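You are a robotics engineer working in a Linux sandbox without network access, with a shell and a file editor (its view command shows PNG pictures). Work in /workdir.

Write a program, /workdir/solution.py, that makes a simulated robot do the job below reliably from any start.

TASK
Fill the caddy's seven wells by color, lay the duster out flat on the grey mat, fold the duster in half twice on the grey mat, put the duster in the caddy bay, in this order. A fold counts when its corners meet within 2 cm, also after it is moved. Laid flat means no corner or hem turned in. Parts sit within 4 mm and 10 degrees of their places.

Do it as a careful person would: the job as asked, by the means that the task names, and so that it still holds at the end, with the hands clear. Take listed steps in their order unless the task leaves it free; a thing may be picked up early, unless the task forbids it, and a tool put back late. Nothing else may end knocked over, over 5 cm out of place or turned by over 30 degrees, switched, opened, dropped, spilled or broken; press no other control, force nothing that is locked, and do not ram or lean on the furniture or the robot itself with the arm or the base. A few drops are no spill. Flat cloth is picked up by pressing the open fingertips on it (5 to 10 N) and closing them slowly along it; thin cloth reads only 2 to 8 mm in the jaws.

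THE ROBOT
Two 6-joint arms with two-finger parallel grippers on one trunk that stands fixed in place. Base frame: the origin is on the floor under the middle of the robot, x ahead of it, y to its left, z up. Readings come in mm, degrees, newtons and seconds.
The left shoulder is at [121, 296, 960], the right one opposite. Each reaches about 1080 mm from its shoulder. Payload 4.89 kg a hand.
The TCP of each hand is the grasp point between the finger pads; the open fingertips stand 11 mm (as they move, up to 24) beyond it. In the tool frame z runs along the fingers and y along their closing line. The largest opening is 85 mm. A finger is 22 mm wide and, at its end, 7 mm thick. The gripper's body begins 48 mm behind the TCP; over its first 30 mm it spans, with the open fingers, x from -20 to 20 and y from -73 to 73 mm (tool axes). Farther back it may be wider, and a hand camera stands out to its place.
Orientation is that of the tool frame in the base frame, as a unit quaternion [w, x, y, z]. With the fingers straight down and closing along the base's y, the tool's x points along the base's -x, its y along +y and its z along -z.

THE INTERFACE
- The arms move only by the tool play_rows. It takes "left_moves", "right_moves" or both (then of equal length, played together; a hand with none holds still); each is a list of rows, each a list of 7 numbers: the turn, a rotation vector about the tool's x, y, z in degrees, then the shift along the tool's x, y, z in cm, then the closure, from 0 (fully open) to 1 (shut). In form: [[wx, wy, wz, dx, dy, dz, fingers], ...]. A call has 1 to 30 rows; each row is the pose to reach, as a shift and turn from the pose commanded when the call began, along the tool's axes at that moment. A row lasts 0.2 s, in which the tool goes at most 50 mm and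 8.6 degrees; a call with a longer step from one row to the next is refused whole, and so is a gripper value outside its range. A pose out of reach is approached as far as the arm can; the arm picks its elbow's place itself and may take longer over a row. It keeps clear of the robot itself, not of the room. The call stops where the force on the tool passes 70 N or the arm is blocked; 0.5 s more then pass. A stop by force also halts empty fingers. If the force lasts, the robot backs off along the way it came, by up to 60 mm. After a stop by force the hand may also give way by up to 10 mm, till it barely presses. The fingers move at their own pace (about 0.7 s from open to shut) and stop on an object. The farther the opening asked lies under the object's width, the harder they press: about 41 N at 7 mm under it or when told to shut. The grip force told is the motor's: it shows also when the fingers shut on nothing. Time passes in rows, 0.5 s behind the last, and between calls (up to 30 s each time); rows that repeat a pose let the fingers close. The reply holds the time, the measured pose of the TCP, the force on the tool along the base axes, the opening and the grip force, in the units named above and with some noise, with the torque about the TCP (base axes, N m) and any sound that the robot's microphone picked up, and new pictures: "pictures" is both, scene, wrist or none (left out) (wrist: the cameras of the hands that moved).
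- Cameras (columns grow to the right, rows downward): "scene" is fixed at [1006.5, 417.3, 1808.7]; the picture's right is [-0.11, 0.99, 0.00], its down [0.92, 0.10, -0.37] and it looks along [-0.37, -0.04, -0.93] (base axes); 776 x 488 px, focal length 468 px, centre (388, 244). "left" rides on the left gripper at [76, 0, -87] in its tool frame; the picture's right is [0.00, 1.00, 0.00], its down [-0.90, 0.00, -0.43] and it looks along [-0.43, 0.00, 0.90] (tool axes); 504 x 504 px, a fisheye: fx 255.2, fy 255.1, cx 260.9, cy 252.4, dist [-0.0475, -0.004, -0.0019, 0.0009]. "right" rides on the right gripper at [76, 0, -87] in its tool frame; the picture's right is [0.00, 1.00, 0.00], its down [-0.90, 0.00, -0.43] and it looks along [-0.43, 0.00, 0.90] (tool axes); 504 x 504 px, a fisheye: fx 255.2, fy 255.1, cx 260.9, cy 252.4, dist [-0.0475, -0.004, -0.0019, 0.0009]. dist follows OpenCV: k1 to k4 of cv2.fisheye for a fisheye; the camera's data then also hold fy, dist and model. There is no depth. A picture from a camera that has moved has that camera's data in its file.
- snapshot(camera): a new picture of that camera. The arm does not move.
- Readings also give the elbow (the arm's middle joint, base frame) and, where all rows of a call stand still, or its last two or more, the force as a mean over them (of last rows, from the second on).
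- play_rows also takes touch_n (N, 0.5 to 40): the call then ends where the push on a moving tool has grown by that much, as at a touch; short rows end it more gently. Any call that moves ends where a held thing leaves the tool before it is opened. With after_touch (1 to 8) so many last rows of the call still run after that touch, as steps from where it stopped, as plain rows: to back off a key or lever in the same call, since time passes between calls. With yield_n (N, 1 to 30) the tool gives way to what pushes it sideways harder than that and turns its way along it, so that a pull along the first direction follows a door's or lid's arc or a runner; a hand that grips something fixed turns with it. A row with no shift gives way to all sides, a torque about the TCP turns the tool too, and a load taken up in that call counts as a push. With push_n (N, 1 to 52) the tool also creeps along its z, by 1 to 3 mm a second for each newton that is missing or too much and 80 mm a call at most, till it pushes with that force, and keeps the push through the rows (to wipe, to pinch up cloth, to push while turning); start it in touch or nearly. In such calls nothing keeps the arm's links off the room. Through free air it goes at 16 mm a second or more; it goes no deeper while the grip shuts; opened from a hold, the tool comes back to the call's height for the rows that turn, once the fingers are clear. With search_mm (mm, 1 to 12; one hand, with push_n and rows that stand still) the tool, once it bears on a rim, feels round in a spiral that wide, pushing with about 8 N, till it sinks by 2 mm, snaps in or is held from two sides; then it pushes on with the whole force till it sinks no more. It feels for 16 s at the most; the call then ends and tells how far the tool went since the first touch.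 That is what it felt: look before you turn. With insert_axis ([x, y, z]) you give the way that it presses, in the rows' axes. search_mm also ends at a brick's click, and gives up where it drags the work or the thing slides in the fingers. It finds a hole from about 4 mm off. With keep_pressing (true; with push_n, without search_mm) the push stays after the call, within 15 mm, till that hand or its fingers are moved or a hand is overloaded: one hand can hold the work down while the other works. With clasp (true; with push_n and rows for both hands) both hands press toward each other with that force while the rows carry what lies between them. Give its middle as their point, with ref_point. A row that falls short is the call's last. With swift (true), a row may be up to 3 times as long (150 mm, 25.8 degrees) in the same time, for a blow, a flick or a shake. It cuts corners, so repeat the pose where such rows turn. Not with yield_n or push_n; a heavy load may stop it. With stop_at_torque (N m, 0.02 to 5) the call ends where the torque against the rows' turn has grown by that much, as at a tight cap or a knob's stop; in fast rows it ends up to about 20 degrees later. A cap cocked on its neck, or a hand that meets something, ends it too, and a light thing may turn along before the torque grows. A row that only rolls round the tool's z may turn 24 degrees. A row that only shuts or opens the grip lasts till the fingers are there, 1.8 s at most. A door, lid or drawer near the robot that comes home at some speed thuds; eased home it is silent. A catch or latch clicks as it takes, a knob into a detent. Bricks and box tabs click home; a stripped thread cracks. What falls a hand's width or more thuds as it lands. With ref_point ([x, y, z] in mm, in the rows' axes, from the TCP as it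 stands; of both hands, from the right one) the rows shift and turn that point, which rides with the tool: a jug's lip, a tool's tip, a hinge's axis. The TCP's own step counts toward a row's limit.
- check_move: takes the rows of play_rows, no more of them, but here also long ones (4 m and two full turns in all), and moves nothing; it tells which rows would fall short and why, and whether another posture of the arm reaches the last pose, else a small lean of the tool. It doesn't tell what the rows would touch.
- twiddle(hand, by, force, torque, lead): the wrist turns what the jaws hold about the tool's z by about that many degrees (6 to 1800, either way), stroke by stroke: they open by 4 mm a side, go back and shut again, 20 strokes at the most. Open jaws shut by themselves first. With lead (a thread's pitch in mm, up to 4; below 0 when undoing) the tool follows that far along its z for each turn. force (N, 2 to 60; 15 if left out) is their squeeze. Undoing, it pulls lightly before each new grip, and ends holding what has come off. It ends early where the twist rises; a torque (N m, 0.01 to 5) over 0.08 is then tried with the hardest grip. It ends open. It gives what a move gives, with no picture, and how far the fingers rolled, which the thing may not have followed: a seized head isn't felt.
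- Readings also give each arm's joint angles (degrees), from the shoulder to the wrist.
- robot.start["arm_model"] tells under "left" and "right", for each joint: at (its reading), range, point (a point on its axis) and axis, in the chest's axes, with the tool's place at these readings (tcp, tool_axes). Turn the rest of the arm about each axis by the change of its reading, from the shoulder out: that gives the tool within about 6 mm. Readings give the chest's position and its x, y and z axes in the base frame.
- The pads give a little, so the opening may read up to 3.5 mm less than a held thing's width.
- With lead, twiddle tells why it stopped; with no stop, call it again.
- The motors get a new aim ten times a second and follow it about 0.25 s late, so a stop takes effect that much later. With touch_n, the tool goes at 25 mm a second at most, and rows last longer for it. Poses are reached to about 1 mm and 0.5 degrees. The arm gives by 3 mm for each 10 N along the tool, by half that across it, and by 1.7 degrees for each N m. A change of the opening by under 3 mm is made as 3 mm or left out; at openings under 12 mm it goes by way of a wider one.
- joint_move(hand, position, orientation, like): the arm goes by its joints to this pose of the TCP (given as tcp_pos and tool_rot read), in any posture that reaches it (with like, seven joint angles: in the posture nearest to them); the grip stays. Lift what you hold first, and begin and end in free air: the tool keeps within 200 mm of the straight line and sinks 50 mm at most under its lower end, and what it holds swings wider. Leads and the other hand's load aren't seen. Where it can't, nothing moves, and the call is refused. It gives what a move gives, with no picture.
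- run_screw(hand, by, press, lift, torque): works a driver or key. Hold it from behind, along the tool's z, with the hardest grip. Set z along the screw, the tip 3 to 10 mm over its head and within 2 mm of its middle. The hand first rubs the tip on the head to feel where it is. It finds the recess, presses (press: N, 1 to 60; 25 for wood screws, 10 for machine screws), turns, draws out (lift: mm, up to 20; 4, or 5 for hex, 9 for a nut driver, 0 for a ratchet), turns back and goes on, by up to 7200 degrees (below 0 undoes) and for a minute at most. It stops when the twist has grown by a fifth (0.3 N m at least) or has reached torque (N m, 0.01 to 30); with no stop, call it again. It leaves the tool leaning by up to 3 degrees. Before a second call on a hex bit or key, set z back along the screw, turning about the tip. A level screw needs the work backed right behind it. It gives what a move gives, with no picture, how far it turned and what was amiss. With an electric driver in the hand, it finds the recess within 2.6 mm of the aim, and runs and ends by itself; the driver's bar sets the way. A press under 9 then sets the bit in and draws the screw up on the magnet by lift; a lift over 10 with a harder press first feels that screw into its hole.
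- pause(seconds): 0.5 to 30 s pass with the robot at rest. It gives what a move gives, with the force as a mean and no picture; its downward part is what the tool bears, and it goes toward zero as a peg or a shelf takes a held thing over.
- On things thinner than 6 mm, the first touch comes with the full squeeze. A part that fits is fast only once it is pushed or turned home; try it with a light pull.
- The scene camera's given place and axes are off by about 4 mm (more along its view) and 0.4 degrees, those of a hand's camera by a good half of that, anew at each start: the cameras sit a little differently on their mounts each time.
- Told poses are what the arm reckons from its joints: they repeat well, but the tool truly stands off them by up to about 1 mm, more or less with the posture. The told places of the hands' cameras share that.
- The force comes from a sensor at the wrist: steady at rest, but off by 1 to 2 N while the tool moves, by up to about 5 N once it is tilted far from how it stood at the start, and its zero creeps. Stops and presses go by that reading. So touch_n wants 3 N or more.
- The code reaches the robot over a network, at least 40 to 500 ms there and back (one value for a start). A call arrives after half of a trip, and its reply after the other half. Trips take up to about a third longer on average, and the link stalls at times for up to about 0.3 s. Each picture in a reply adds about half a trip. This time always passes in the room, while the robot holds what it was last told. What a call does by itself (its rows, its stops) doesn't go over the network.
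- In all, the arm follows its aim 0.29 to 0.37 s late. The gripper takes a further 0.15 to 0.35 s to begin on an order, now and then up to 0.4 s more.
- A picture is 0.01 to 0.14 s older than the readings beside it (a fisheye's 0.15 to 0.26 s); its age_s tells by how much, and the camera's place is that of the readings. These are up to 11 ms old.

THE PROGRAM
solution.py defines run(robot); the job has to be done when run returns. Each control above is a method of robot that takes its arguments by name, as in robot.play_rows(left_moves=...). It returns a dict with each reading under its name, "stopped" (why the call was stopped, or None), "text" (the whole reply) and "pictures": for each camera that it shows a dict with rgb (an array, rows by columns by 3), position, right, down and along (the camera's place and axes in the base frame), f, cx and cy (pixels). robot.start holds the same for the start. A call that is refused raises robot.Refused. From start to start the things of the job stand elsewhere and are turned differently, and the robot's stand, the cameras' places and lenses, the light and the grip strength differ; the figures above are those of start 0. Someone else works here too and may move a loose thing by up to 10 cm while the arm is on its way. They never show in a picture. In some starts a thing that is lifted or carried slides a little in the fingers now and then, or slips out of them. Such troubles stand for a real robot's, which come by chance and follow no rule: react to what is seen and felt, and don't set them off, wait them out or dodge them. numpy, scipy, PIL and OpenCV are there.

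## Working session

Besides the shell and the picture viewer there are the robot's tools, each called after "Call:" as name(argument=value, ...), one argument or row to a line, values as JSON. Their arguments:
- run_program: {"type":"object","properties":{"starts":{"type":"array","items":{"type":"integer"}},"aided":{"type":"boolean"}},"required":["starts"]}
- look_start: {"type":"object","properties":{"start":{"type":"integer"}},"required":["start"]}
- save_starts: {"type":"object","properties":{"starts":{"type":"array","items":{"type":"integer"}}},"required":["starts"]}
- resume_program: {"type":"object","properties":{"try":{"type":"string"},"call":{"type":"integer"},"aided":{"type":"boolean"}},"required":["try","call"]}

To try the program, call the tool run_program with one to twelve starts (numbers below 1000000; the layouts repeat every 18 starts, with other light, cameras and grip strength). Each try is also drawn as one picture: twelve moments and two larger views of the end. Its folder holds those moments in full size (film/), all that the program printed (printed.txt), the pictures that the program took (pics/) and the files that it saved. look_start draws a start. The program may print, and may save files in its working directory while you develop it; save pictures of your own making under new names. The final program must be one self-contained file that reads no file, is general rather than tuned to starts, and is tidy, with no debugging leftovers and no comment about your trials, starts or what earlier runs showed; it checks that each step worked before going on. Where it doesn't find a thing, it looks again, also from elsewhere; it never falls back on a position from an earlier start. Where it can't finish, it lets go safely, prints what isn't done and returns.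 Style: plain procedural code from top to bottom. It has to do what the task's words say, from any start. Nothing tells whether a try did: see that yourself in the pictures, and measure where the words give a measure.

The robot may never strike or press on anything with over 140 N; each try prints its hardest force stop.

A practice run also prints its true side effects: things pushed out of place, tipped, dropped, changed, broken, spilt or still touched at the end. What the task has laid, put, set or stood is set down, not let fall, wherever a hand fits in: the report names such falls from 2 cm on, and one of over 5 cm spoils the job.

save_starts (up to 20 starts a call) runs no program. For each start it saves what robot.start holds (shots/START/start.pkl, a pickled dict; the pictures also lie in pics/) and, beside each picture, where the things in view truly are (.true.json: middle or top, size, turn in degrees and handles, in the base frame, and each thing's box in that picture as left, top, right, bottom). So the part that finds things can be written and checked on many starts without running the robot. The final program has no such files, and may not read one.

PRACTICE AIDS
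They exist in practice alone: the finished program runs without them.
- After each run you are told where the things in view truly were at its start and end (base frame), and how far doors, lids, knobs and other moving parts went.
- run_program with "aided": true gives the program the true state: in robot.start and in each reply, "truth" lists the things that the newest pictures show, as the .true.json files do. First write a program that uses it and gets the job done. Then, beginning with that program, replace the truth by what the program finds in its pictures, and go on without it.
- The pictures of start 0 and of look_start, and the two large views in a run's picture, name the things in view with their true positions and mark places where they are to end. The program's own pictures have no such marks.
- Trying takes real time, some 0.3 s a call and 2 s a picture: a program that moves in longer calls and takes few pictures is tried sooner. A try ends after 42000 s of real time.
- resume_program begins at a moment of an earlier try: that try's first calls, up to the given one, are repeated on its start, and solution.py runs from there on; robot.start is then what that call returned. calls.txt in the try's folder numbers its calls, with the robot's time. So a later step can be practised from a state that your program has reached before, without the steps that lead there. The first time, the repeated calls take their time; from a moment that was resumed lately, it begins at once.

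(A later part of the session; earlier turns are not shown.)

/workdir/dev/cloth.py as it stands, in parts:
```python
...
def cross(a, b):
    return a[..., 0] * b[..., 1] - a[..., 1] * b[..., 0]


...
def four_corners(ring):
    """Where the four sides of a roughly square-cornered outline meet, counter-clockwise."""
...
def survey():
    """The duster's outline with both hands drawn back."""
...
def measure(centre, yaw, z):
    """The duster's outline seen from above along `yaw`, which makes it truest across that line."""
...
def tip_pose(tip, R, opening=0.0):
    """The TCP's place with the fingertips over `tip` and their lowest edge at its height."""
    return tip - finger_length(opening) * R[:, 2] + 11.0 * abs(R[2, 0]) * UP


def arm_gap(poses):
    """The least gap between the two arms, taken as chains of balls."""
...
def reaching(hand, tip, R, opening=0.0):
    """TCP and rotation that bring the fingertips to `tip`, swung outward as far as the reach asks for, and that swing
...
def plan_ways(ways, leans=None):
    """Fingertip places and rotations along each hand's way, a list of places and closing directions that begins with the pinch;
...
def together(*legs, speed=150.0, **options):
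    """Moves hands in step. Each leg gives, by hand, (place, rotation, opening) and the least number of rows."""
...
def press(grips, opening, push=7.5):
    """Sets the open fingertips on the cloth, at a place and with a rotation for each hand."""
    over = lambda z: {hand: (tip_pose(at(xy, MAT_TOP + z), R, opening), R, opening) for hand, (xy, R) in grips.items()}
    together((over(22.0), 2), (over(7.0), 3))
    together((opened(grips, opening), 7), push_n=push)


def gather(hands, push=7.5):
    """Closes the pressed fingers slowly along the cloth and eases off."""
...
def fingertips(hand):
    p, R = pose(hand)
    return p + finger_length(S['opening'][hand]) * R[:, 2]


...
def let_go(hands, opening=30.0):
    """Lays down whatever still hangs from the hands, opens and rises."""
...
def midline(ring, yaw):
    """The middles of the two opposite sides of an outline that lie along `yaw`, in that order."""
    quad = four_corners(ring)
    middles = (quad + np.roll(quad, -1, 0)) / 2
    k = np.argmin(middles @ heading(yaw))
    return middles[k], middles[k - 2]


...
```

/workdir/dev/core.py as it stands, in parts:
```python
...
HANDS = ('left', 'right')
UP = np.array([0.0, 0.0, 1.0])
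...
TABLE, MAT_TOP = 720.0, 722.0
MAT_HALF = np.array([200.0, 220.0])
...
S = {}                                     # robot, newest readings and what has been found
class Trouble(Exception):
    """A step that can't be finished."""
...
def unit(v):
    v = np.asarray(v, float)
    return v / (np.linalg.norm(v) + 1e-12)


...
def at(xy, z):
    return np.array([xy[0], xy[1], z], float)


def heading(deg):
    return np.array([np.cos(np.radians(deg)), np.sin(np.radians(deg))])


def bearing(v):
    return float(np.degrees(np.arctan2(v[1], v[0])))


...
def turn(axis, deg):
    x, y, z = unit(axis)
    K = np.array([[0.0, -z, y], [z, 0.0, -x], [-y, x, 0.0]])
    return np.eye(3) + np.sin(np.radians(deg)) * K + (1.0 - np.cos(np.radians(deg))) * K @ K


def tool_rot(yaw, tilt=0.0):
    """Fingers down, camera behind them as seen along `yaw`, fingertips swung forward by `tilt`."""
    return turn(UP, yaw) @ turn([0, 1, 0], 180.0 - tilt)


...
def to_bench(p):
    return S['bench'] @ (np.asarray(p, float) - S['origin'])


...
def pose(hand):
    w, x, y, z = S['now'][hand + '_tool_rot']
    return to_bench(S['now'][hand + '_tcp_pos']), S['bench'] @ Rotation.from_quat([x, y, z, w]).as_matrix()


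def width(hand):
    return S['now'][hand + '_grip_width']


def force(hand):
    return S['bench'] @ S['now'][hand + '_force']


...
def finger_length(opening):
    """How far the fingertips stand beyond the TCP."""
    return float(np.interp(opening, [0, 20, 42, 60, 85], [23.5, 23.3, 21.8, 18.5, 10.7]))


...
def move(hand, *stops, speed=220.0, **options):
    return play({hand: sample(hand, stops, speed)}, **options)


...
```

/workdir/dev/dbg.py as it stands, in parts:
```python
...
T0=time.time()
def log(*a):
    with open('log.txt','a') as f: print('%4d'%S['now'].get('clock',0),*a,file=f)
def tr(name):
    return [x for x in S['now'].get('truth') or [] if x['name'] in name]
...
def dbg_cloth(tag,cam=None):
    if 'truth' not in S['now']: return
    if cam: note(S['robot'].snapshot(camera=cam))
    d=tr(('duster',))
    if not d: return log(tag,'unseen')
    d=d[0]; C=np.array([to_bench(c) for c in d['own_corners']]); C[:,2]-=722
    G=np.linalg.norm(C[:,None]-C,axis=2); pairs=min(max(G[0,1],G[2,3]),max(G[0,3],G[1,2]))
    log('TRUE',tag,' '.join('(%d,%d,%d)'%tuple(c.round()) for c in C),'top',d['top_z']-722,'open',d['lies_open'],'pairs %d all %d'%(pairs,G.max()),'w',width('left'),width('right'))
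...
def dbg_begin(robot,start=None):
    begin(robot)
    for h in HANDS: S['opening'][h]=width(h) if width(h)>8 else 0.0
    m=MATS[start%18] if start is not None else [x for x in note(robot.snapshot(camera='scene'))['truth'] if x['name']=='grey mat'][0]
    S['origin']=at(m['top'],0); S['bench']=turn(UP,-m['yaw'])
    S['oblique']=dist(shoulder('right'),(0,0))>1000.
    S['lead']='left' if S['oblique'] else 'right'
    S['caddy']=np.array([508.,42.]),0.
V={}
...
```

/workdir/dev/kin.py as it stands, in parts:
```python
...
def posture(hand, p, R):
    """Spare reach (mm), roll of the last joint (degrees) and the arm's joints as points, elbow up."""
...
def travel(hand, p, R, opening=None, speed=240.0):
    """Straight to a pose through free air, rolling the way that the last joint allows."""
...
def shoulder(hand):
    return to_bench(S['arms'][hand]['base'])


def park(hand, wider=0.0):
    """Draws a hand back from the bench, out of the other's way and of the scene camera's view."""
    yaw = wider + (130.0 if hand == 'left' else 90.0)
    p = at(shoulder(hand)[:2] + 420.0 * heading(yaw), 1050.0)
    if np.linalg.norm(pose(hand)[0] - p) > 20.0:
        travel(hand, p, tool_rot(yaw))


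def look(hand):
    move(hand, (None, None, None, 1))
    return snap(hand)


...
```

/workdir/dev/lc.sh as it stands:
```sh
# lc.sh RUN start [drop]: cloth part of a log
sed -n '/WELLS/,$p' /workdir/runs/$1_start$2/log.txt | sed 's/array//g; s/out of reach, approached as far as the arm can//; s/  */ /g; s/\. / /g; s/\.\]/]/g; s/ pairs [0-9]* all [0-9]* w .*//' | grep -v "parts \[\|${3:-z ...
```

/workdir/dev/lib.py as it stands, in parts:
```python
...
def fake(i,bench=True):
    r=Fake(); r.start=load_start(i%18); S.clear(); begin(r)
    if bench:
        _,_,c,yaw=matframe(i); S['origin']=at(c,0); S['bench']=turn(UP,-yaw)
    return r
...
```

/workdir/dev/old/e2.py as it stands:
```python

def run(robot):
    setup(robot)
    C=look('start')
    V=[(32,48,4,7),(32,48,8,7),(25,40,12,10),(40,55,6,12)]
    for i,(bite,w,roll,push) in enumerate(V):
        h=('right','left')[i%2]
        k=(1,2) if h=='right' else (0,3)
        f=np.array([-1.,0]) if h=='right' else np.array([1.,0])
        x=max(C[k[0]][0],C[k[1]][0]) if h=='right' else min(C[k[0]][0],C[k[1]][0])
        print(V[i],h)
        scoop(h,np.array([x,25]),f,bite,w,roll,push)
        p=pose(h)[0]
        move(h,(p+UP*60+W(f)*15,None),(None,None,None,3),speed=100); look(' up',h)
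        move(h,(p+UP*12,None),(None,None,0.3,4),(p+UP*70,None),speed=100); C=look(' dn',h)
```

```bash
cd /workdir/dev; for s in 104:105 104:101 104:102 104:110 106:115 106:114 106:120 106:118 106:122; do echo == $s; sh lc.sh ${s%:*} ${s#*:} 'gathered\|corner\|ironed' | awk '/fold 1/{n++} n>=1' | grep -m13 "slid\|overhang\|rucked\|back\|close\|plan\|taken\|hanging" | cut -c1-110; done
```

```text
== 104:105
 359 plan 0.0 None
 421 close 0.476 [146.7 291.7 145 287.7] [[137, -212], [159, -67], [-131, -28], [-148, -172]]
 434 slid span01 284 span32 296 [-7 10 -5] [ 8 26 -7] w 29.7 85.3
 437 overhang -3.0
 457 rucked span01 256 span32 258 [-3 11 -5] [ 2 28 -7] w 29.7 49.7
 468 back span01 273 span32 258 [ 5 -2 -4] [-5 26 -7] w 29.7 85.3
 486 close 0.434 [132.5 270.4 151 273.6] [[128, -195], [151, -64], [-117, -25], [-145, -174]]
 486 plan 0.0 {'left': 20.0, 'right': -12.0}
 497 taken span01 225 span32 227 [-3 -5 -4] [ 2 12 -13] w 60.5 4.1
 504 taken span01 217 span32 210 [ 3 -1 -4] [ 1 22 -7] w 2.7 4.1
 509 TRUE hanging (-113,-46,46) (-68,-54,45) (-99,-38,44) (-95,-45,41) top 193.0 open 0.06
 547 close 0.245 [148.9 145.8 146.5 149.8] [[15, -198], [163, -185], [151, -40], [5, -49]]
== 104:101
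 649 plan 0.0 None
 707 close 0.463 [142.2 294.1 142.4 285.3] [[145, -215], [170, -75], [-121, -28], [-137, -170]]
 718 slid span01 11 span32 12 [-283 43 -2] [-288 45 0] w 85.3 30.0
 721 overhang -3.0
 737 rucked span01 11 span32 12 [-251 37 1] [-249 37 0] w 50.0 30.0
 746 back span01 6 span32 9 [-266 35 3] [-251 38 0] w 85.3 30.0
 766 close 0.443 [140.6 265.3 144.9 283.3] [[144, -207], [155, -67], [-107, -28], [-137, -170]]
 766 plan 0.0 {'right': 20.0, 'left': -12.0}
 776 taken span01 6 span32 4 [-221 27 3] [-219 29 0] w 4.1 59.9
 786 taken span01 4 span32 2 [-212 30 -1] [-205 30 0] w 4.1 3.5
 789 TRUE hanging (-78,-40,44) (-80,-44,44) (-82,-44,43) (-88,-52,41) top 193.0 open 0.05
 830 close 0.239 [142.9 147.2 144.8 147.7] [[155, -185], [152, -43], [5, -43], [8, -188]]
== 104:102
 319 plan 0.0 None
 369 close 0.471 [142.4 293.2 146.3 285.5] [[142, -208], [169, -68], [-121, -23], [-141, -168]]
 380 slid span01 282 span32 296 [-1 16 -8] [12 9 -7] w 30.4 85.2
 383 overhang 6.5
 410 rucked span01 249 span32 255 [ 2 20 -7] [ 8 17 -6] w 30.4 50.3
 419 back span01 262 span32 255 [ 8 4 -7] [ 1 2 -7] w 30.4 85.2
 435 close 0.442 [142.9 259.3 146.1 284.8] [[142, -208], [153, -66], [-103, -23], [-140, -165]]
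 435 plan 0.0 {'left': 20.0, 'right': -12.0}
 450 taken span01 217 span32 225 [-2 -3 -7] [ 6 -2 -7] w 60.4 3.2
 460 taken span01 211 span32 211 [ 2 0 -4] [ 3 6 -7] w 2.4 3.2
 463 TRUE hanging (-110,-54,47) (-61,-55,48) (-88,-40,42) (-86,-45,40) top 192.0 open 0.09
 498 close 0.234 [135.9 149.2 144.5 146.2] [[152, -180], [157, -45], [8, -38], [5, -183]]
 562 close 0.267 [150.5 154.6 162 150.6] [[590, -193], [607, -44], [454, -21], [440, -183]]
== 104:110
 875 plan 0.0 None
 933 close 0.455 [140 292.9 139.8 284.8] [[144, -204], [166, -65], [-125, -30], [-139, -169]]
 945 slid span01 10 span32 11 [-286 37 -1] [-296 40 0] w 85.2 29.9
 948 overhang -2.5
 971 rucked span01 9 span32 12 [-251 31 -1] [-255 34 0] w 50.3 29.9
 982 back span01 3 span32 5 [-262 33 0] [-255 34 0] w 85.2 29.9
1004 close 0.42 [136 261.4 142.4 278 ] [[141, -195], [150, -60], [-109, -26], [-136, -166]]
1004 plan 0.0 {'right': 20.0, 'left': -12.0}
1017 taken span01 7 span32 6 [-221 26 0] [-221 28 0] w 3.2 60.0
1027 taken span01 6 span32 1 [-211 31 -1] [-204 28 0] w 3.2 3.2
1031 TRUE hanging (-88,-47,44) (-90,-54,41) (-89,-49,41) (-93,-54,43) top 194.0 open 0.06
1075 close 0.238 [144.6 145.7 145.1 147.1] [[153, -188], [152, -43], [6, -43], [6, -188]]
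1139 close 0.224 [136.8 142.6 148.8 138.3] [[142, -183], [148, -47], [5, -42], [4, -190]]
== 106:115
 325 plan 0.0 None
 384 close 0.478 [145.8 293.5 146.4 286.1] [[137, -208], [161, -64], [-130, -24], [-146, -169]]
 396 slid span01 280 span32 294 [-7 13 -4] [ 8 22 -1] w 29.9 85.3
 399 overhang 0.5
 420 rucked span01 249 span32 253 [-2 14 -5] [ 3 24 -1] w 29.9 50.0
 430 back span01 266 span32 253 [ 7 -1 -5] [-4 14 0] w 29.9 85.3
 446 close 0.45 [140.4 267.2 151 281.1] [[135, -196], [149, -56], [-116, -20], [-145, -169]]
 446 plan 0.0 {'left': 20.0, 'right': -12.0}
 459 taken span01 224 span32 226 [-1 -5 -6] [ 2 5 -1] w 60.5 4.4
 469 taken span01 215 span32 209 [ 6 2 -5] [ 1 8 -1] w 3.7 4.4
 473 TRUE hanging (-108,-53,44) (-75,-47,45) (-98,-42,45) (-96,-46,43) top 188.0 open 0.06
 510 close 0.243 [146.2 145.8 148.6 148.5] [[10, -195], [156, -188], [153, -42], [4, -47]]
== 106:114
 316 plan 0.0 None
 373 close 0.472 [145.7 291.4 143.4 288 ] [[138, -208], [162, -65], [-127, -25], [-147, -167]]
 385 slid span01 282 span32 296 [-7 11 -6] [ 8 16 -3] w 29.9 85.3
 388 overhang 2.5
 405 rucked span01 247 span32 255 [-5 11 -7] [ 4 16 -3] w 29.9 49.6
 415 back span01 262 span32 255 [ 2 -0 -6] [-4 5 -6] w 29.9 85.3
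 431 close 0.434 [138.6 260.4 144.8 282.8] [[137, -200], [147, -62], [-111, -26], [-144, -167]]
 431 plan 0.0 {'left': 20.0, 'right': -12.0}
 445 taken span01 235 span32 254 [-19 -13 -5] [ 2 -0 -8] w 59.7 11.6
 455 taken span01 222 span32 257 [-29 -15 -4] [ 8 1 -4] w 2.9 11.6
 459 TRUE hanging (-120,-51,51) (-69,-54,36) (-39,-109,1) (-60,-162,1) top 184.0 open 0.16
 884 close 0.925 [288.6 282 282 292.5] [[160, -169], [141, 119], [-139, 93], [-132, -188]]
 884 plan 0.0 None
== 106:120
 336 plan 0.0 None
 387 close 0.473 [142.7 293.8 145.8 287.6] [[139, -207], [162, -66], [-129, -26], [-146, -171]]
 399 slid span01 279 span32 297 [-5 12 -6] [13 12 -8] w 29.6 85.2
 402 overhang 3.5
 424 rucked span01 244 span32 252 [-0 12 -6] [ 9 15 -8] w 29.6 50.4
 435 back span01 269 span32 252 [15 0 -5] [-0 8 -8] w 29.6 85.2
 452 close 0.45 [141.5 265.2 149.2 284.2] [[137, -215], [154, -74], [-103, -11], [-141, -156]]
 452 plan 0.0 {'left': 20.0, 'right': -12.0}
 466 taken span01 235 span32 248 [-5 -8 -5] [ 9 -4 -7] w 60.4 10.0
 477 taken span01 225 span32 250 [-10 -6 -5] [16 -5 -8] w 4.0 10.0
 482 TRUE hanging (-109,-35,50) (-70,-57,37) (-13,-176,1) (-49,-115,1) top 184.0 open 0.13
 828 close 0.928 [287.1 287.2 291.3 284.2] [[141, -186], [115, 100], [-171, 69], [-142, -220]]
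 828 plan 0.0 None
== 106:118
 827 plan 0.0 None
 883 close 0.459 [135.4 290.7 149.7 284.3] [[139, -205], [164, -72], [-123, -26], [-144, -174]]
 895 slid span01 12 span32 18 [-291 49 -10] [-279 39 -10] w 29.9 85.1
 898 overhang 1.0
 916 rucked span01 12 span32 18 [-252 39 -9] [-251 31 -9] w 29.9 49.5
 927 back span01 6 span32 16 [-252 38 -7] [-254 26 -9] w 29.9 85.1
 944 close 0.424 [146.2 257.4 137.9 280.3] [[133, -209], [146, -63], [-110, -37], [-145, -171]]
 944 plan 0.0 {'left': 20.0, 'right': -12.0}
 958 taken span01 23 span32 15 [-252 39 -8] [-237 20 -10] w 60.1 2.9
 964 taken span01 20 span32 9 [-240 32 -9] [-221 20 -9] w 8.8 2.9
 968 TRUE hanging (-68,-52,31) (-66,-47,51) (-124,-62,45) (-88,-63,29) top 190.0 open 0.09
1010 close 0.242 [137.2 139.4 156.3 158.5] [[15, -205], [151, -186], [146, -47], [-10, -49]]
== 106:122
 324 plan 0.0 None
 383 close 0.471 [142.1 294.3 143.9 288 ] [[138, -208], [159, -67], [-133, -27], [-148, -170]]
 394 slid span01 10 span32 22 [-285 29 -7] [-292 42 0] w 29.9 84.8
 396 overhang -3.0
 416 rucked span01 10 span32 23 [-252 5 -5] [-240 19 0] w 29.9 50.3
 426 back span01 14 span32 18 [-267 1 -6] [-240 18 0] w 29.9 85.2
 442 close 0.45 [145.6 261.6 147.1 286.8] [[135, -186], [130, -41], [-132, -36], [-151, -182]]
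 442 plan 0.0 {'left': 20.0, 'right': -12.0}
 458 taken span01 25 span32 1 [-224 -5 -3] [-239 17 0] w 60.9 2.7
 464 taken span01 19 span32 0 [-219 20 -7] [-231 37 0] w 8.0 2.4
 468 TRUE hanging (-50,-53,51) (-84,-81,19) (-79,-32,43) (-95,-37,42) top 186.0 open 0.09
 798 close 0.939 [294.3 293.3 286.3 280.9] [[142, -178], [152, 116], [-141, 106], [-138, -180]]
 798 plan 0.0 None
```

```bash
cd /workdir/dev; cat lib.py | head -50; cat mk.sh ed1.py e2.py e3.py; python3 -c "
from lib import *
import pickle
fake(5); print(S['arms'])
st=pickle.load(open('/workdir/shots/5/start.pkl','rb')); print(st['arm_model']['left']['range'])
import json,glob
t=json.load(open(glob.glob('/workdir/shots/5/pics/*scene.true.json')[0]))
t=t if isinstance(t,list) else t.get('things',t)
for x in t: print({k:v for k,v in x.items() if k in('name','top','centre','size','yaw')})
" | cut -c1-420
```

```text
import sys,glob,re
sys.path.insert(0,'/workdir/dev')
from util import load_start,truth,load_pic,ortho,save,grid
for _f in ('core','kin','see','parts','cloth'): exec(open('/workdir/dev/%s.py'%_f).read())
np.set_printoptions(precision=2,suppress=True,linewidth=170)
def matframe(i):
    m=[x for x in truth(i%18) if x['name']=='grey mat'][0]; c=np.array(m['top'][:2]); E=np.array([heading(m['yaw']),heading(m['yaw']+90)])
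    return (lambda x,y: c+np.array([x,y])@E),(lambda p:E@(np.array(p[:2])-c)),c,m['yaw']
def pics(run,kind='wrist'):
    fs=sorted(glob.glob(run+'/pics/*.png'),key=lambda f:int(f.split('/')[-1].split('_')[0]))
    return [f for f in fs if ('scene' in f)==(kind=='scene') and not f.split('/')[-1].startswith('000')]
class Fake: pass
def fake(i,bench=True):
    r=Fake(); r.start=load_start(i%18); S.clear(); begin(r)
    if bench:
        _,_,c,yaw=matframe(i); S['origin']=at(c,0); S['bench']=turn(UP,-yaw)
    return r
def bpic(f): return placed(load_pic(f))
def log(*a): print(*a)
np.set_printoptions(legacy='1.25')
cd /workdir/dev; cat core.py kin.py see.py parts.py cloth.py "$@" > ../solution.py; python3 -m py_compile ../solution.py
import re
s=open('cloth.py').read()
def rep(a,b,n=1):
    global s
    assert s.count(a)>=1,a
    s=s.replace(a,b) if n==0 else s.replace(a,b,n)
def repfun(name,new):
    global s
    m=re.search(r'^def %s\(.*?(?=^\n\n(?:def |# ---)|\Z)'%name,s,re.S|re.M)
    assert m,name
    s=s[:m.start()]+new.strip('\n')+'\n'+s[m.end():]


def run(robot):
    dbg_begin(robot)
    try:
        fold_once(survey())
        ring=survey(); log(share(ring),four_corners(ring).round().tolist())
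        fold_again(ring)
        ring=survey(); log(share(ring),four_corners(ring).round().tolist())
        if share(ring)<0.32: stow(ring); survey()
    except Trouble as e: log(e)

def run(robot):
    dbg_begin(robot)
    log('WELLS')
    try:
        fold_once(lay_flat())
        ring = survey()
        if lies_folded(ring, SIDE, 17.0):
            fold_again(ring)
            ring = survey()
            if lies_folded(ring, SIDE / 2, 17.0):
                stow(ring)
                survey()
    except Trouble as t: log('TROUBLE',t)
    log('END',time.time()-T0)
{'left': {'base': array([ 60.1, 420. , 959.9]), 'side': -133.98525999999998, 'upper': 425.0396003171062, 'fore': 392.08329471732173, 'neck': 99.97861076798903, 'hand': 242.00029762531523}, 'right': {'base': array([  60.1, -420. ,  959.9]), 'side': 134.02814999999995, 'upper': 425.0347641401229, 'fore': 392.0335942979685, 'neck': 100.00077693869261, 'hand': 242.04036780448516}}
[[-170.0, 170.0], [-95.0, 112.0], [0.0, 0.0], [2.0, 164.0], [-66.0, 273.0], [-170.0, 170.0], [-175.0, 175.0]]
{'name': 'paint pot', 'centre': [936.0, 420.0, 746.0], 'size': [39.0, 39.0, 52.0], 'yaw': 73.0}
{'name': 'paint pot', 'centre': [863.0, 346.0, 746.0], 'size': [39.0, 39.0, 52.0], 'yaw': -86.0}
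{'name': 'paint pot', 'centre': [847.0, 468.0, 746.0], 'size': [39.0, 39.0, 52.0], 'yaw': -79.0}
{'name': 'wax stick', 'centre': [1041.0, 483.0, 745.0], 'size': [19.0, 19.0, 50.0], 'yaw': 9.0}
{'name': 'wax stick', 'centre': [928.0, 497.0, 745.0], 'size': [19.0, 19.0, 50.0], 'yaw': 20.0}
{'name': 'wax stick', 'centre': [898.0, 585.0, 745.0], 'size': [19.0, 19.0, 50.0], 'yaw': -138.0}
{'name': 'wax stick', 'centre': [793.0, 375.0, 745.0], 'size': [19.0, 19.0, 50.0], 'yaw': -44.0}
{'name': 'duster', 'centre': [707.0, 240.0, 736.0]}
{'name': 'grey mat', 'top': [582.0, 547.0, 722.0], 'size': [400.0, 440.0], 'yaw': -45.0}
{'name': 'caddy bay', 'top': [862.0, 108.0, 726.0], 'size': [186.0, 186.0], 'yaw': -45.0}
{'name': 'work shorts', 'centre': [310.0, 776.0, 746.0]}
{'name': 'touch-up caddy', 'centre': [906.0, 152.0, 738.0], 'size': [200.0, 324.0, 36.0], 'yaw': -45.0}
```

View /workdir/runs/106_start116/film.png

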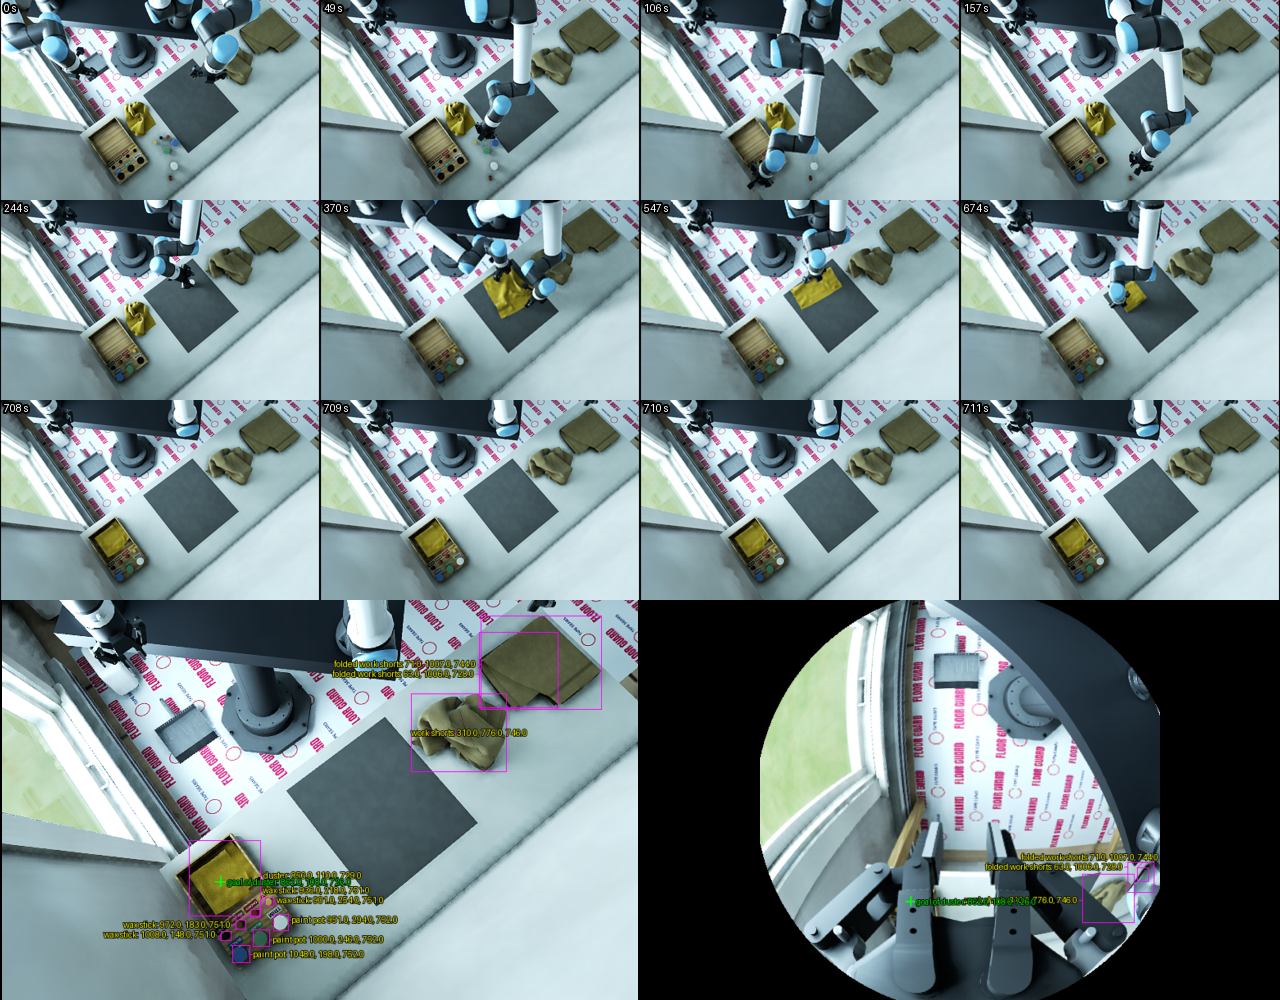

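```bash
cd /workdir/dev; cp cloth.py old_cloth_7.txt; cat > t17.py <<'E'
from lib import *
def face_rot(yaw,tilt,side):
    z=at(np.sin(np.radians(tilt))*heading(yaw),-np.cos(np.radians(tilt))); x=side*at(heading(yaw+90.),0.)
    return np.column_stack([x,np.cross(z,x),z])
for i in (5,1,6,9):
    fake(i); print('layout',i,shoulder('left').round(),shoulder('right').round())
    for tilt in (35,45):
      for name,y,z in (('edge',-262,722),('hang',-200,1045),('far',-20,870),('end',-170,732)):
        P={}
        for hand,x,side in (('left',55,1),('right',175,-1)):
            R=face_rot(90,tilt,side); p=np.array([x,y,z])-23.5*R[:,2]; P[hand]=(p,R)
        print(' ',tilt,name,[(h[0],round(posture(h,*P[h])[0]),round(posture(h,*P[h])[1])) for h in HANDS],'gap',round(arm_gap(P)))
E
python3 t17.py
```

```text
layout 5 [-279. -459.  960.] [  315. -1053.   960.]
  35 edge [('l', 595, -36), ('r', 254, 90)] gap 20
  35 hang [('l', 467, -46), ('r', 151, 90)] gap 20
  35 far [('l', 475, -63), ('r', 15, 90)] gap 20
  35 end [('l', 566, -50), ('r', 164, 90)] gap 20
  45 edge [('l', 585, -34), ('r', 270, 90)] gap 20
  45 hang [('l', 498, -45), ('r', 188, 90)] gap 20
  45 far [('l', 496, -64), ('r', 41, 90)] gap 20
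  45 end [('l', 561, -49), ('r', 182, 90)] gap 20
layout 1 [-395. -738.  960.] [ 445. -738.  960.]
  35 edge [('l', 362, -55), ('r', 492, 72)] gap 20
  35 hang [('l', 265, -59), ('r', 374, 75)] gap 20
  35 far [('l', 187, -67), ('r', 282, 79)] gap 20
  35 end [('l', 302, -60), ('r', 417, 76)] gap 20
  45 edge [('l', 367, -57), ('r', 497, 73)] gap 20
  45 hang [('l', 297, -61), ('r', 413, 76)] gap 20
  45 far [('l', 209, -68), ('r', 308, 80)] gap 20
  45 end [('l', 311, -62), ('r', 427, 77)] gap 20
layout 6 [-445. -738.  960.] [ 395. -738.  960.]
  35 edge [('l', 322, -52), ('r', 522, 78)] gap 20
  35 hang [('l', 230, -55), ('r', 397, 80)] gap 20
  35 far [('l', 155, -64), ('r', 302, 83)] gap 20
  35 end [('l', 265, -57), ('r', 443, 81)] gap 20
  45 edge [('l', 326, -53), ('r', 526, 79)] gap 20
  45 hang [('l', 259, -57), ('r', 438, 81)] gap 20
  45 far [('l', 176, -66), ('r', 329, 84)] gap 20
  45 end [('l', 274, -59), ('r', 453, 81)] gap 20
layout 9 [-545. -738.  960.] [ 295. -738.  960.]
  35 edge [('l', 237, -45), ('r', 568, 92)] gap 20
  35 hang [('l', 154, -49), ('r', 430, 92)] gap 20
  35 far [('l', 86, -58), ('r', 331, 91)] gap 20
  35 end [('l', 187, -51), ('r', 481, 92)] gap 20
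  45 edge [('l', 241, -47), ('r', 574, 92)] gap 20
  45 hang [('l', 180, -51), ('r', 476, 92)] gap 20
  45 far [('l', 106, -60), ('r', 360, 91)] gap 20
  45 end [('l', 194, -53), ('r', 493, 92)] gap 20
```

```bash
cd /workdir/dev; cat > edge.py <<'E'


# ---------------------------------------------------------------- taking cloth by its faces at the bench's edge

EDGE = -260.0                              # of the bench, from the mat's middle
OVERHANG = 21.0


def face_rot(side, tilt=45.0):
    """Fingers slanting down toward the bench, one above the other; the camera on their left, or with `side` -1 on their right."""
    return turn([1.0, 0.0, 0.0], tilt) @ tool_rot(90.0 - 90.0 * side)


def jaw_pose(tip, R, opening=0.0):
    """TCP, rotation and opening with the end of the lower finger's pad at `tip`."""
    return np.asarray(tip, float) + opening / 2 * np.sign(R[2, 1]) * R[:, 1] - finger_length(opening) * R[:, 2], R, opening


def take_overhang(grips):
    """Brings a finger up under the cloth that overhangs the bench, at a place along the edge and with a rotation for each hand,
    and closes the other finger on it."""
    stop = lambda out, z, opening: {hand: jaw_pose([x, EDGE - out, TABLE + z], R, opening) for hand, (x, R) in grips.items()}
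    for hand in grips:
        travel(hand, *stop(50.0, 70.0, 58.0)[hand])
    together((stop(50.0, -22.0, 58.0), 2), (stop(3.0, -22.0, 58.0), 4))
    for hand in grips: look(hand) #DBG
    together((stop(2.0, 4.0, 58.0), 4), *[(stop(2.0, 4.0, w), 1) for w in np.linspace(52.0, 0.0, 9)], ({}, 3))
    for hand in grips: look(hand) #DBG
    log('  faces', [width(hand) for hand in grips]) #DBG
    return all(width(hand) > 0.4 for hand in grips)


def slip_out(hands):
    """Lifts the upper finger off the cloth and draws the lower one out from under it."""
    held = {hand: (fingertips(hand), pose(hand)[1]) for hand in hands}
    stop = lambda back, up, opening: {hand: jaw_pose(tip + [0.0, -back, up], R, opening) for hand, (tip, R) in held.items()}
    together((stop(0.0, 0.0, 16.0), 3), ({}, 2), (stop(24.0, 3.0, 16.0), 5), (stop(50.0, 50.0, 16.0), 2))


def slide_cloth(hand, xy, shift, R, opening=60.0):
    travel(hand, tip_pose(at(xy, MAT_TOP + 55.0), R, opening), R, opening)
    press({hand: (xy, R)}, opening, 5.0)
    move(hand, (pose(hand)[0] + at(shift, 0.0), None, None, 7), (None, None, None, 2), speed=45.0, push_n=5.0)
    move(hand, (pose(hand)[0] + 8.0 * UP, None, None, 2), (pose(hand)[0] + 55.0 * UP,))


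def fold_at_edge(ring):
    far, near = sorted(HANDS, key=lambda hand: hand != S['lead'])
    a, b = midline(ring, 90.0)
    along = unit(b - a)
    shift = (EDGE - OVERHANG - a[1]) / along[1] * along
    spot = a + 36.0 * along
    tracks = plan_ways({near: [(at(xy, MAT_TOP), bearing(along) + 90.0) for xy in (spot, spot + shift)]})
    slide_cloth(near, spot, shift, reaching(near, *tracks[near][0])[1])
    park(near)
    close = measure((a + b) / 2 + shift, bearing(along), MAT_TOP + 1.0)
    dbg_cloth('slid', 'scene')
    a, b = midline(close, 90.0)
    log('mid', a, b, four_corners(close).round().tolist())
    along = unit(b - a)
    x = a[0] + (EDGE - a[1]) * along[0] / along[1] - V.get('off', 15.0)
    R = face_rot(1.0 if near == 'left' else -1.0)
    pinch = b - 25.0 * along
    length = (pinch[1] - EDGE) / along[1]
    end = 188.0
    route = [(pinch[0], 60.0), (end - 215.0, 180.0), (end - 208.0, 128.0), (end - 105.0, 93.0), (end - 20.0, 22.0), (end, 11.0)]
    way = [(at(pinch, MAT_TOP), bearing(along) + 90.0), (at(pinch, MAT_TOP + 60.0), bearing(along) + 90.0)] + [(np.array([u, EDGE + length - 2.0, MAT_TOP + z]), 180.0) for u, z in route[1:]]
    tracks = plan_ways({far: way})
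    Q = reaching(far, *tracks[far][0])[1]
    travel(far, tip_pose(at(pinch, MAT_TOP + 70.0), Q), Q, 43.0)
    press({far: (pinch, Q)}, 43.0)
    gather([far])
    take_overhang({near: (x, R)})
    dbg_cloth('held', near)
    legs = [({far: reaching(far, *stop)[:2], near: jaw_pose([u, EDGE - 2.0, MAT_TOP + z], R)}, 1) for stop, (u, z) in zip(tracks[far][1:], [(x, 60.0)] + [(u - V.get('off', 15.0), z) for u, z in route[1:]])]
    log('gap', [round(arm_gap({h: l[0][h][:2] for h in HANDS})) for l in legs])
    together(*legs[:2], speed=130.0)
    dbg_cloth('hang', 'scene')
    together(*legs[2:], speed=130.0)
    dbg_cloth('laid', near); look(far)
    slip_out([near])
    park(near)
    let_go([far])


def fold_from_edge(ring):
    close = measure(ring.mean(0), 90.0, MAT_TOP + 3.0)
    quad = four_corners(close)
    log('strip', quad.round().tolist())
    xs = np.sort(quad[np.argsort(quad[:, 1])[:2], 0]) + [15.0, -15.0]
    grips = {hand: (x, face_rot(side)) for hand, x, side in zip(HANDS, xs, (1.0, -1.0))}
    take_overhang(grips)
    stop = lambda y, z: ({hand: jaw_pose([x, y, MAT_TOP + z], R) for hand, (x, R) in grips.items()}, 1)
    together(stop(EDGE, 40.0), stop(-200.0, 200.0), stop(-225.0, 305.0), ({}, 4), speed=130.0)
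    dbg_cloth('hang', 'left'); look('right')
    together(stop(-222.0, 262.0), stop(-190.0, 235.0), stop(-15.0, 112.0), ({}, 2), speed=130.0)
    dbg_cloth('fore', 'scene'); look('right')
    together(stop(-110.0, 85.0), ({}, 2), speed=100.0)
    dbg_cloth('back', 'left'); look('right')
    C = np.array([to_bench(c) for c in tr(('duster',))[0]['own_corners']])
    y = C[np.argsort(C[:, 2])[:2], 1].mean() + OVERHANG - 2.0
    together(stop(y + 15.0, 25.0), stop(y, 11.0), ({}, 2), speed=80.0)
    dbg_cloth('laid', 'left'); look('right')
    slip_out(HANDS)
E
cat > e12.py <<'E'

def run(robot):
    dbg_begin(robot)
    log('WELLS')
    try:
        fold_at_edge(survey())
        ring = survey()
        fold_from_edge(ring)
        ring = survey()
    except Trouble as t: log('TROUBLE',t)
    log('END',time.time()-T0)
E
sh mk.sh edge.py dbg.py e12.py; python3 -c "
from lib import *
exec(open('edge.py').read())
print(face_rot(1.).round(2)); print(face_rot(-1.).round(2))"
```

```text
[[-1.    0.    0.  ]
 [ 0.    0.71  0.71]
 [-0.    0.71 -0.71]]
[[ 1.   -0.   -0.  ]
 [ 0.   -0.71  0.71]
 [-0.   -0.71 -0.71]]
```

Call:
resume_program(
  try="066_start9",
  call=61,
  aided=true,
)

```text
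start 9: the program ran to its end; ended at 333 s after 75 calls; force stops 0; side effects: none; picture: runs/107_start9/film.png
truly, at the start (base frame, mm): paint pot middle [837.0, -380.0, 746.0], turned 84.0 degrees; paint pot middle [1025.0, -562.0, 746.0], turned 155.0 degrees; paint pot middle [904.0, -407.0, 746.0], turned 91.0 degrees; wax stick middle [984.0, -450.0, 745.0], turned -4.0 degrees; wax stick middle [886.0, -360.0, 745.0], turned -100.0 degrees; wax stick middle [1026.0, -389.0, 745.0], turned -118.0 degrees; wax stick middle [878.0, -458.0, 745.0], turned -95.0 degrees; duster middle [693.0, -421.0, 735.0], its own corners [[646.0, -349.0, 721.0], [598.0, -427.0, 720.0], [822.0, -448.0, 721.0], [801.0, -345.0, 722.0]], 34% lying open; grey mat top [798.0, -125.0, 722.0], turned -90.0 degrees; caddy bay top [686.0, -633.0, 726.0], turned -90.0 degrees; touch-up caddy middle [748.0, -633.0, 738.0], turned -90.0 degrees; work shorts middle [768.0, 230.0, 746.0], its own corners (two of the hem, then the upper outer ends) [[845.0, 202.0, 721.0], [668.0, 194.0, 721.0], [779.0, 234.0, 741.0], [789.0, 205.0, 748.0]], the middle of its top edge [840.0, 189.0, 744.0], 21% lying open
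truly, at the end (base frame, mm): paint pot middle [837.0, -380.0, 746.0], turned 84.0 degrees; paint pot middle [1025.0, -562.0, 746.0], turned 155.0 degrees; paint pot middle [904.0, -407.0, 746.0], turned 91.0 degrees; wax stick middle [984.0, -450.0, 745.0], turned -4.0 degrees; wax stick middle [886.0, -360.0, 745.0], turned -100.0 degrees; wax stick middle [1026.0, -389.0, 745.0], turned -118.0 degrees; wax stick middle [878.0, -458.0, 745.0], turned -95.0 degrees; duster middle [749.0, -197.0, 731.0], its own corners [[839.0, -186.0, 723.0], [832.0, -189.0, 722.0], [671.0, -248.0, 728.0], [694.0, -43.0, 727.0]], 45% lying open; grey mat top [798.0, -125.0, 722.0], turned -90.0 degrees; caddy bay top [686.0, -633.0, 726.0], turned -90.0 degrees
```

```bash
cd /workdir/dev; sh lc.sh 107 9; ls /workdir/runs/107_start9/pics | grep png | tr '\n' ' '; cat wv.py
```

```text
 169 WELLS
 169 TRUE survey (-144,89,13) (146,89,10) (151,-203,6) (-140,-203,5) top 13.0 open 0.99
 205 TRUE slid (-137,35,13) (145,33,10) (152,-258,4) (-140,-252,3) top 13.0 open 0.97
 205 mid [ 4.92 -256.4 ] [ 7.79 40.52] [[153.0, -260.0], [151.0, 36.0], [-135.0, 45.0], [-143.0, -252.0]]
 223 gathered [(7.6, 2.0)] 
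 239 faces [0.0]
 239 TRUE held (-125,42,9) (134,37,10) (152,-253,4) (-140,-251,1) top 17.0 open 0.96
 239 gap [105, 66, 86, 68, 85, 90]
 242 TRUE hang (-22,38,48) (-11,34,54) (123,-127,6) (-130,-164,5) top 194.0 open 0.47
 246 TRUE laid (62,46,2) (64,34,1) (123,-127,6) (-83,-104,4) top 29.0 open 0.45
 265 TRUE survey (61,41,1) (64,34,0) (123,-127,6) (-82,-104,5) top 29.0 open 0.45
 274 strip [[47.0, -207.0], [215.0, 24.0], [72.0, 60.0], [-91.0, -106.0]]
 296 faces [0.0, 0.0]
 301 TRUE hang (61,41,1) (64,34,0) (123,-127,6) (-82,-104,5) top 29.0 open 0.45
 307 TRUE fore (61,41,1) (64,34,0) (123,-127,6) (-82,-104,5) top 29.0 open 0.45
 311 TRUE back (61,41,1) (64,34,0) (123,-127,6) (-82,-104,5) top 29.0 open 0.45
 317 TRUE laid (61,41,1) (64,34,0) (123,-127,6) (-82,-104,5) top 29.0 open 0.45
 332 TRUE survey (61,41,1) (64,34,0) (123,-127,6) (-82,-104,5) top 29.0 open 0.45
 332 END 797.7065382003784
085_scene.png 086_scene.png 087_scene.png 098_right.png 101_scene.png 111_left.png 115_left.png 116_left.png 118_scene.png 120_left.png 122_right.png 130_scene.png 133_right.png 140_left.png 142_right.png 145_left.png 147_right.png 150_left.png 152_right.png 154_scene.png 156_right.png 158_left.png 160_right.png 162_left.png 164_right.png 169_scene.png # wv.py cols size RUN:start:n,n,n ... : raw pictures
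import sys,glob,cv2,numpy as np
cols,size=int(sys.argv[1]),int(sys.argv[2]); ims=[]
for a in sys.argv[3:]:
    r,s,ns=a.split(':')
    ns=range(*map(int,ns.split('-'))) if '-' in ns else map(int,ns.split(','))
    for n in ns:
        for f in glob.glob('/workdir/runs/%03d_start%s/pics/%03d_*.png'%(int(r),s,n)):
            im=cv2.imread(f)
            if 'scene' in f and len(a.split('-'))>1: continue
            im=cv2.resize(im[:,144:632] if 'scene' in f else im[20:420,55:455],(size,size),interpolation=cv2.INTER_AREA)
            cv2.putText(im,s+':'+f.split('/')[-1][:-4],(2,14),0,0.5,(0,0,255),1); ims.append(im)
while len(ims)%cols: ims.append(ims[0]*0)
cv2.imwrite('/workdir/my/a.png',np.vstack([np.hstack(ims[i:i+cols]) for i in range(0,len(ims),cols)])); print(len(ims))
```

```bash
cd /workdir/dev; python3 wv.py 3 400 107:9:98,101,111,115,122,130; grep -n "" /workdir/runs/107_start9/calls.txt | sed -n 60,82p | cut -c1-200
```

```text
6
60:60 168.9 s play_rows
61:61 169.1 s snapshot
62:62 169.6 s snapshot
63:63 170.0 s snapshot
64:64 176.4 s play_rows
65:65 178.3 s play_rows
66:66 180.7 s play_rows
67:67 183.9 s play_rows
68:68 186.6 s play_rows
69:69 191.7 s play_rows
70:70 197.5 s play_rows
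71:71 198.6 s play_rows
72:72 198.9 s snapshot
73:73 205.3 s play_rows
74:74 205.5 s snapshot
75:75 209.1 s play_rows
76:76 211.1 s play_rows
77:77 213.4 s play_rows
78:78 223.0 s play_rows
79:79 224.8 s play_rows
80:80 229.5 s play_rows
81:81 232.2 s play_rows
82:82 233.3 s play_rows
```

View /workdir/my/a.png

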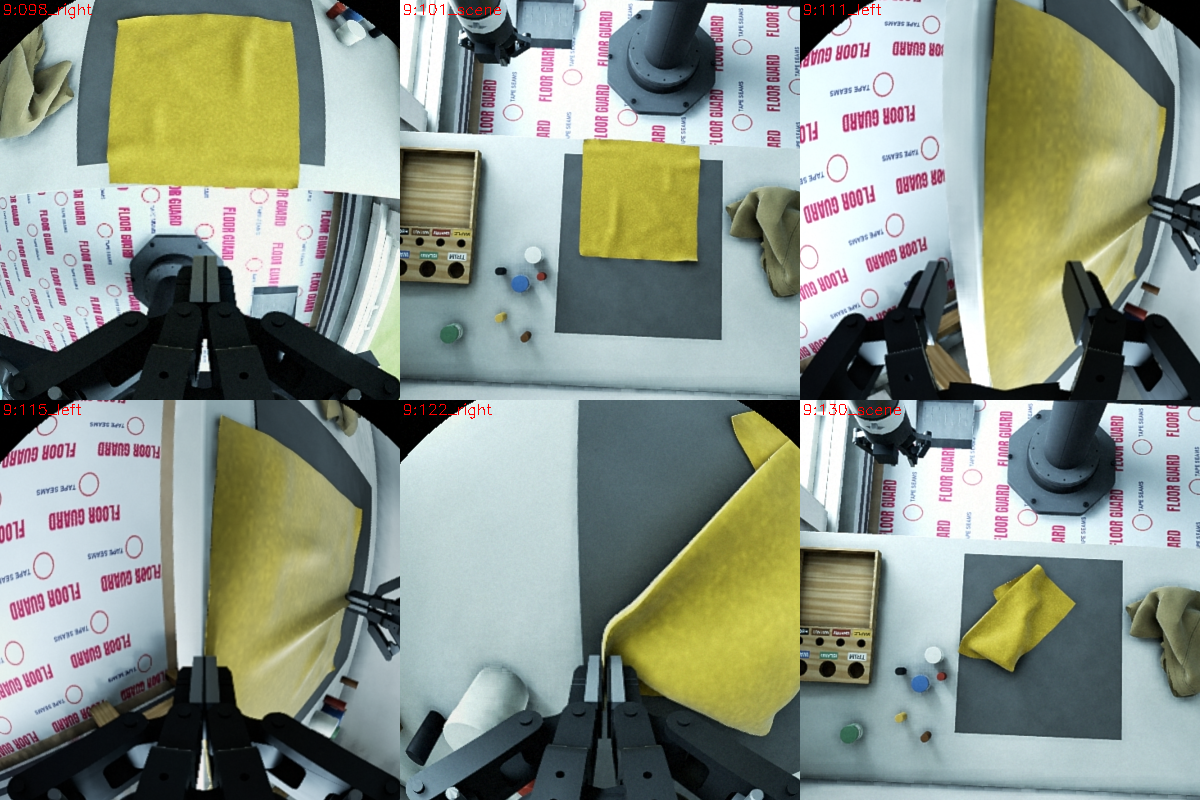

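```bash
cd /workdir/dev; python3 - <<'E'
s=open('edge.py').read()
s=s.replace('''    move(hand, (pose(hand)[0] + at(shift, 0.0), None, None, 7), (None, None, None, 2), speed=45.0, push_n=5.0)
''','''    p0 = pose(hand)[0]; log('  pressed', force(hand), fingertips(hand)) #DBG
    move(hand, (pose(hand)[0] + at(shift, 0.0), None, None, 7), (None, None, None, 2), speed=45.0, push_n=5.0)
    log('  slid', shift, pose(hand)[0] - p0, force(hand), S['now']['stopped'] or '') #DBG
''')
a=s.index("    a, b = midline(ring, 90.0)"); b=s.index("    log('mid'")
s=s[:a]+'''    a, b = midline(ring, 90.0)
    for _ in range(3):
        along = unit(b - a)
        shift = (EDGE - OVERHANG - a[1]) / along[1] * along
        if shift[1] > -5.0:
            break
        spot = a + (V.get('ins', 30.0) + MAT_HALF[1] * -1.0 - EDGE + OVERHANG - 20.0) * along
        tracks = plan_ways({near: [(at(xy, MAT_TOP), bearing(along) + 90.0) for xy in (spot, spot + shift)]})
        slide_cloth(near, spot, shift, reaching(near, *tracks[near][0])[1])
        park(near)
        close = measure((a + b) / 2 + shift, bearing(along), MAT_TOP + 1.0)
        dbg_cloth('slid', 'scene')
        a, b = midline(close, 90.0)
'''+s[b:]
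s=s.replace("    take_overhang({near: (x, R)})\n","    if not take_overhang({near: (x, R)}): raise Trouble('miss')\n")
s=s.replace("    take_overhang(grips)\n","    if not take_overhang(grips): raise Trouble('miss')\n")
open('edge.py','w').write(s)
E
sh mk.sh edge.py dbg.py e12.py
```

```text
(no output)
```

Call:
resume_program(
  try="066_start9",
  call=61,
  aided=true,
)

```text
start 9: the program ran to its end; ended at 399 s after 97 calls; force stops 0; side effects: none; picture: runs/108_start9/film.png
truly, at the start (base frame, mm): paint pot middle [837.0, -380.0, 746.0], turned 84.0 degrees; paint pot middle [1025.0, -562.0, 746.0], turned 155.0 degrees; paint pot middle [904.0, -407.0, 746.0], turned 91.0 degrees; wax stick middle [984.0, -450.0, 745.0], turned -4.0 degrees; wax stick middle [886.0, -360.0, 745.0], turned -100.0 degrees; wax stick middle [1026.0, -389.0, 745.0], turned -118.0 degrees; wax stick middle [878.0, -458.0, 745.0], turned -95.0 degrees; duster middle [693.0, -421.0, 735.0], its own corners [[646.0, -349.0, 721.0], [598.0, -427.0, 720.0], [822.0, -448.0, 721.0], [801.0, -345.0, 722.0]], 34% lying open; grey mat top [798.0, -125.0, 722.0], turned -90.0 degrees; caddy bay top [686.0, -633.0, 726.0], turned -90.0 degrees; touch-up caddy middle [748.0, -633.0, 738.0], turned -90.0 degrees; work shorts middle [768.0, 230.0, 746.0], its own corners (two of the hem, then the upper outer ends) [[845.0, 202.0, 721.0], [668.0, 194.0, 721.0], [779.0, 234.0, 741.0], [789.0, 205.0, 748.0]], the middle of its top edge [840.0, 189.0, 744.0], 21% lying open
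truly, at the end (base frame, mm): paint pot middle [837.0, -380.0, 746.0], turned 84.0 degrees; paint pot middle [1025.0, -562.0, 746.0], turned 155.0 degrees; paint pot middle [904.0, -407.0, 746.0], turned 91.0 degrees; wax stick middle [984.0, -450.0, 745.0], turned -4.0 degrees; wax stick middle [886.0, -360.0, 745.0], turned -100.0 degrees; wax stick middle [1026.0, -389.0, 745.0], turned -118.0 degrees; wax stick middle [878.0, -458.0, 745.0], turned -95.0 degrees; duster middle [684.0, -275.0, 732.0], its own corners [[609.0, -197.0, 723.0], [605.0, -282.0, 731.0], [709.0, -291.0, 730.0], [668.0, -178.0, 723.0]], 29% lying open; grey mat top [798.0, -125.0, 722.0], turned -90.0 degrees; caddy bay top [686.0, -633.0, 726.0], turned -90.0 degrees
```

```bash
cd /workdir/dev; sh lc.sh 108 9; ls /workdir/runs/108_start9/pics | grep png | tr '\n' ' '
```

```text
 169 WELLS
 169 TRUE survey (-144,89,13) (146,89,10) (151,-203,6) (-140,-203,5) top 13.0 open 0.99
 180 pressed [-1.2 -0.7 6 ] [ 8.9 -131.83 723.7 ]
 183 slid [ 0.23 -77.8 ] [ 0.6 -75.2 0.2] [-0.7 3.9 4.9] 
 203 TRUE slid (-145,14,14) (138,20,10) (149,-269,4) (-140,-216,4) top 21.0 open 0.88
 215 pressed [-1.2 -0.5 5.2] [ 10.06 -179.26 723.7 ]
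 218 slid [ 1.62 -31.56] [ 1.7 -29.6 0.1] [-1.7 3.5 5.3] 
 240 TRUE slid (-147,-8,13) (137,4,10) (149,-278,-22) (-137,-225,4) top 21.0 open 0.86
 251 pressed [-1 -0.4 4.2] [ 11.8 -183.1 723.8]
 254 slid [ 2.18 -27.51] [ 1.8 -26.3 0 ] [-0.1 4.1 4.8] 
 276 TRUE slid (-145,-27,10) (136,-18,10) (145,-274,-46) (-134,-234,4) top 23.0 open 0.8
 276 mid [ 18.61 -262.52] [ -5.22 -16.43] [[150.0, -267.0], [142.0, -14.0], [-153.0, -19.0], [-113.0, -258.0]]
 288 gathered [(8.7, 2.0)] 
 306 faces [2.0]
 306 TRUE held (-136,-22,12) (123,-14,10) (140,-278,-39) (-133,-242,3) top 18.0 open 0.78
 306 gap [125, 104, 119, 96, 106, 108]
 309 TRUE hang (-53,-26,48) (-9,-33,53) (-50,-299,57) (-93,-274,63) top 192.0 open 0.21
 313 TRUE laid (58,-9,5) (56,-33,1) (83,-305,-44) (47,-289,-33) top 23.0 open 0.47
 332 TRUE survey (58,-8,5) (57,-32,1) (85,-268,-62) (39,-287,-31) top 15.0 open 0.48
 340 strip [[196.0, -291.0], [196.0, -25.0], [58.0, -10.0], [35.0, -250.0]]
 364 faces [2.0, 2.8]
 369 TRUE hang (67,-204,60) (136,-228,60) (166,-234,207) (42,-225,288) top 322.0 open 0.1
 374 TRUE fore (72,-189,1) (156,-194,9) (169,-52,24) (40,-16,95) top 131.0 open 0.37
 379 TRUE back (72,-189,1) (157,-193,9) (164,-77,2) (40,-109,68) top 104.0 open 0.3
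 383 TRUE laid (72,-188,1) (157,-193,9) (164,-80,2) (42,-102,0) top 31.0 open 0.32
 398 TRUE survey (72,-189,1) (157,-193,9) (166,-89,8) (53,-130,1) top 52.0 open 0.29
 398 END 1063.634514093399
085_scene.png 086_scene.png 087_scene.png 098_right.png 101_scene.png 112_right.png 114_scene.png 125_right.png 127_scene.png 137_left.png 140_left.png 141_left.png 143_scene.png 145_left.png 147_right.png 155_scene.png 158_right.png 165_left.png 167_right.png 170_left.png 172_right.png 174_left.png 176_right.png 179_scene.png 181_right.png 183_left.png 185_right.png 187_left.png 189_right.png 194_scene.png 
```

```bash
cd /workdir/dev; python3 wv.py 4 330 108:9:98,112,125,137,140,158,165,167,170,172,174,176
```

```text
12
```

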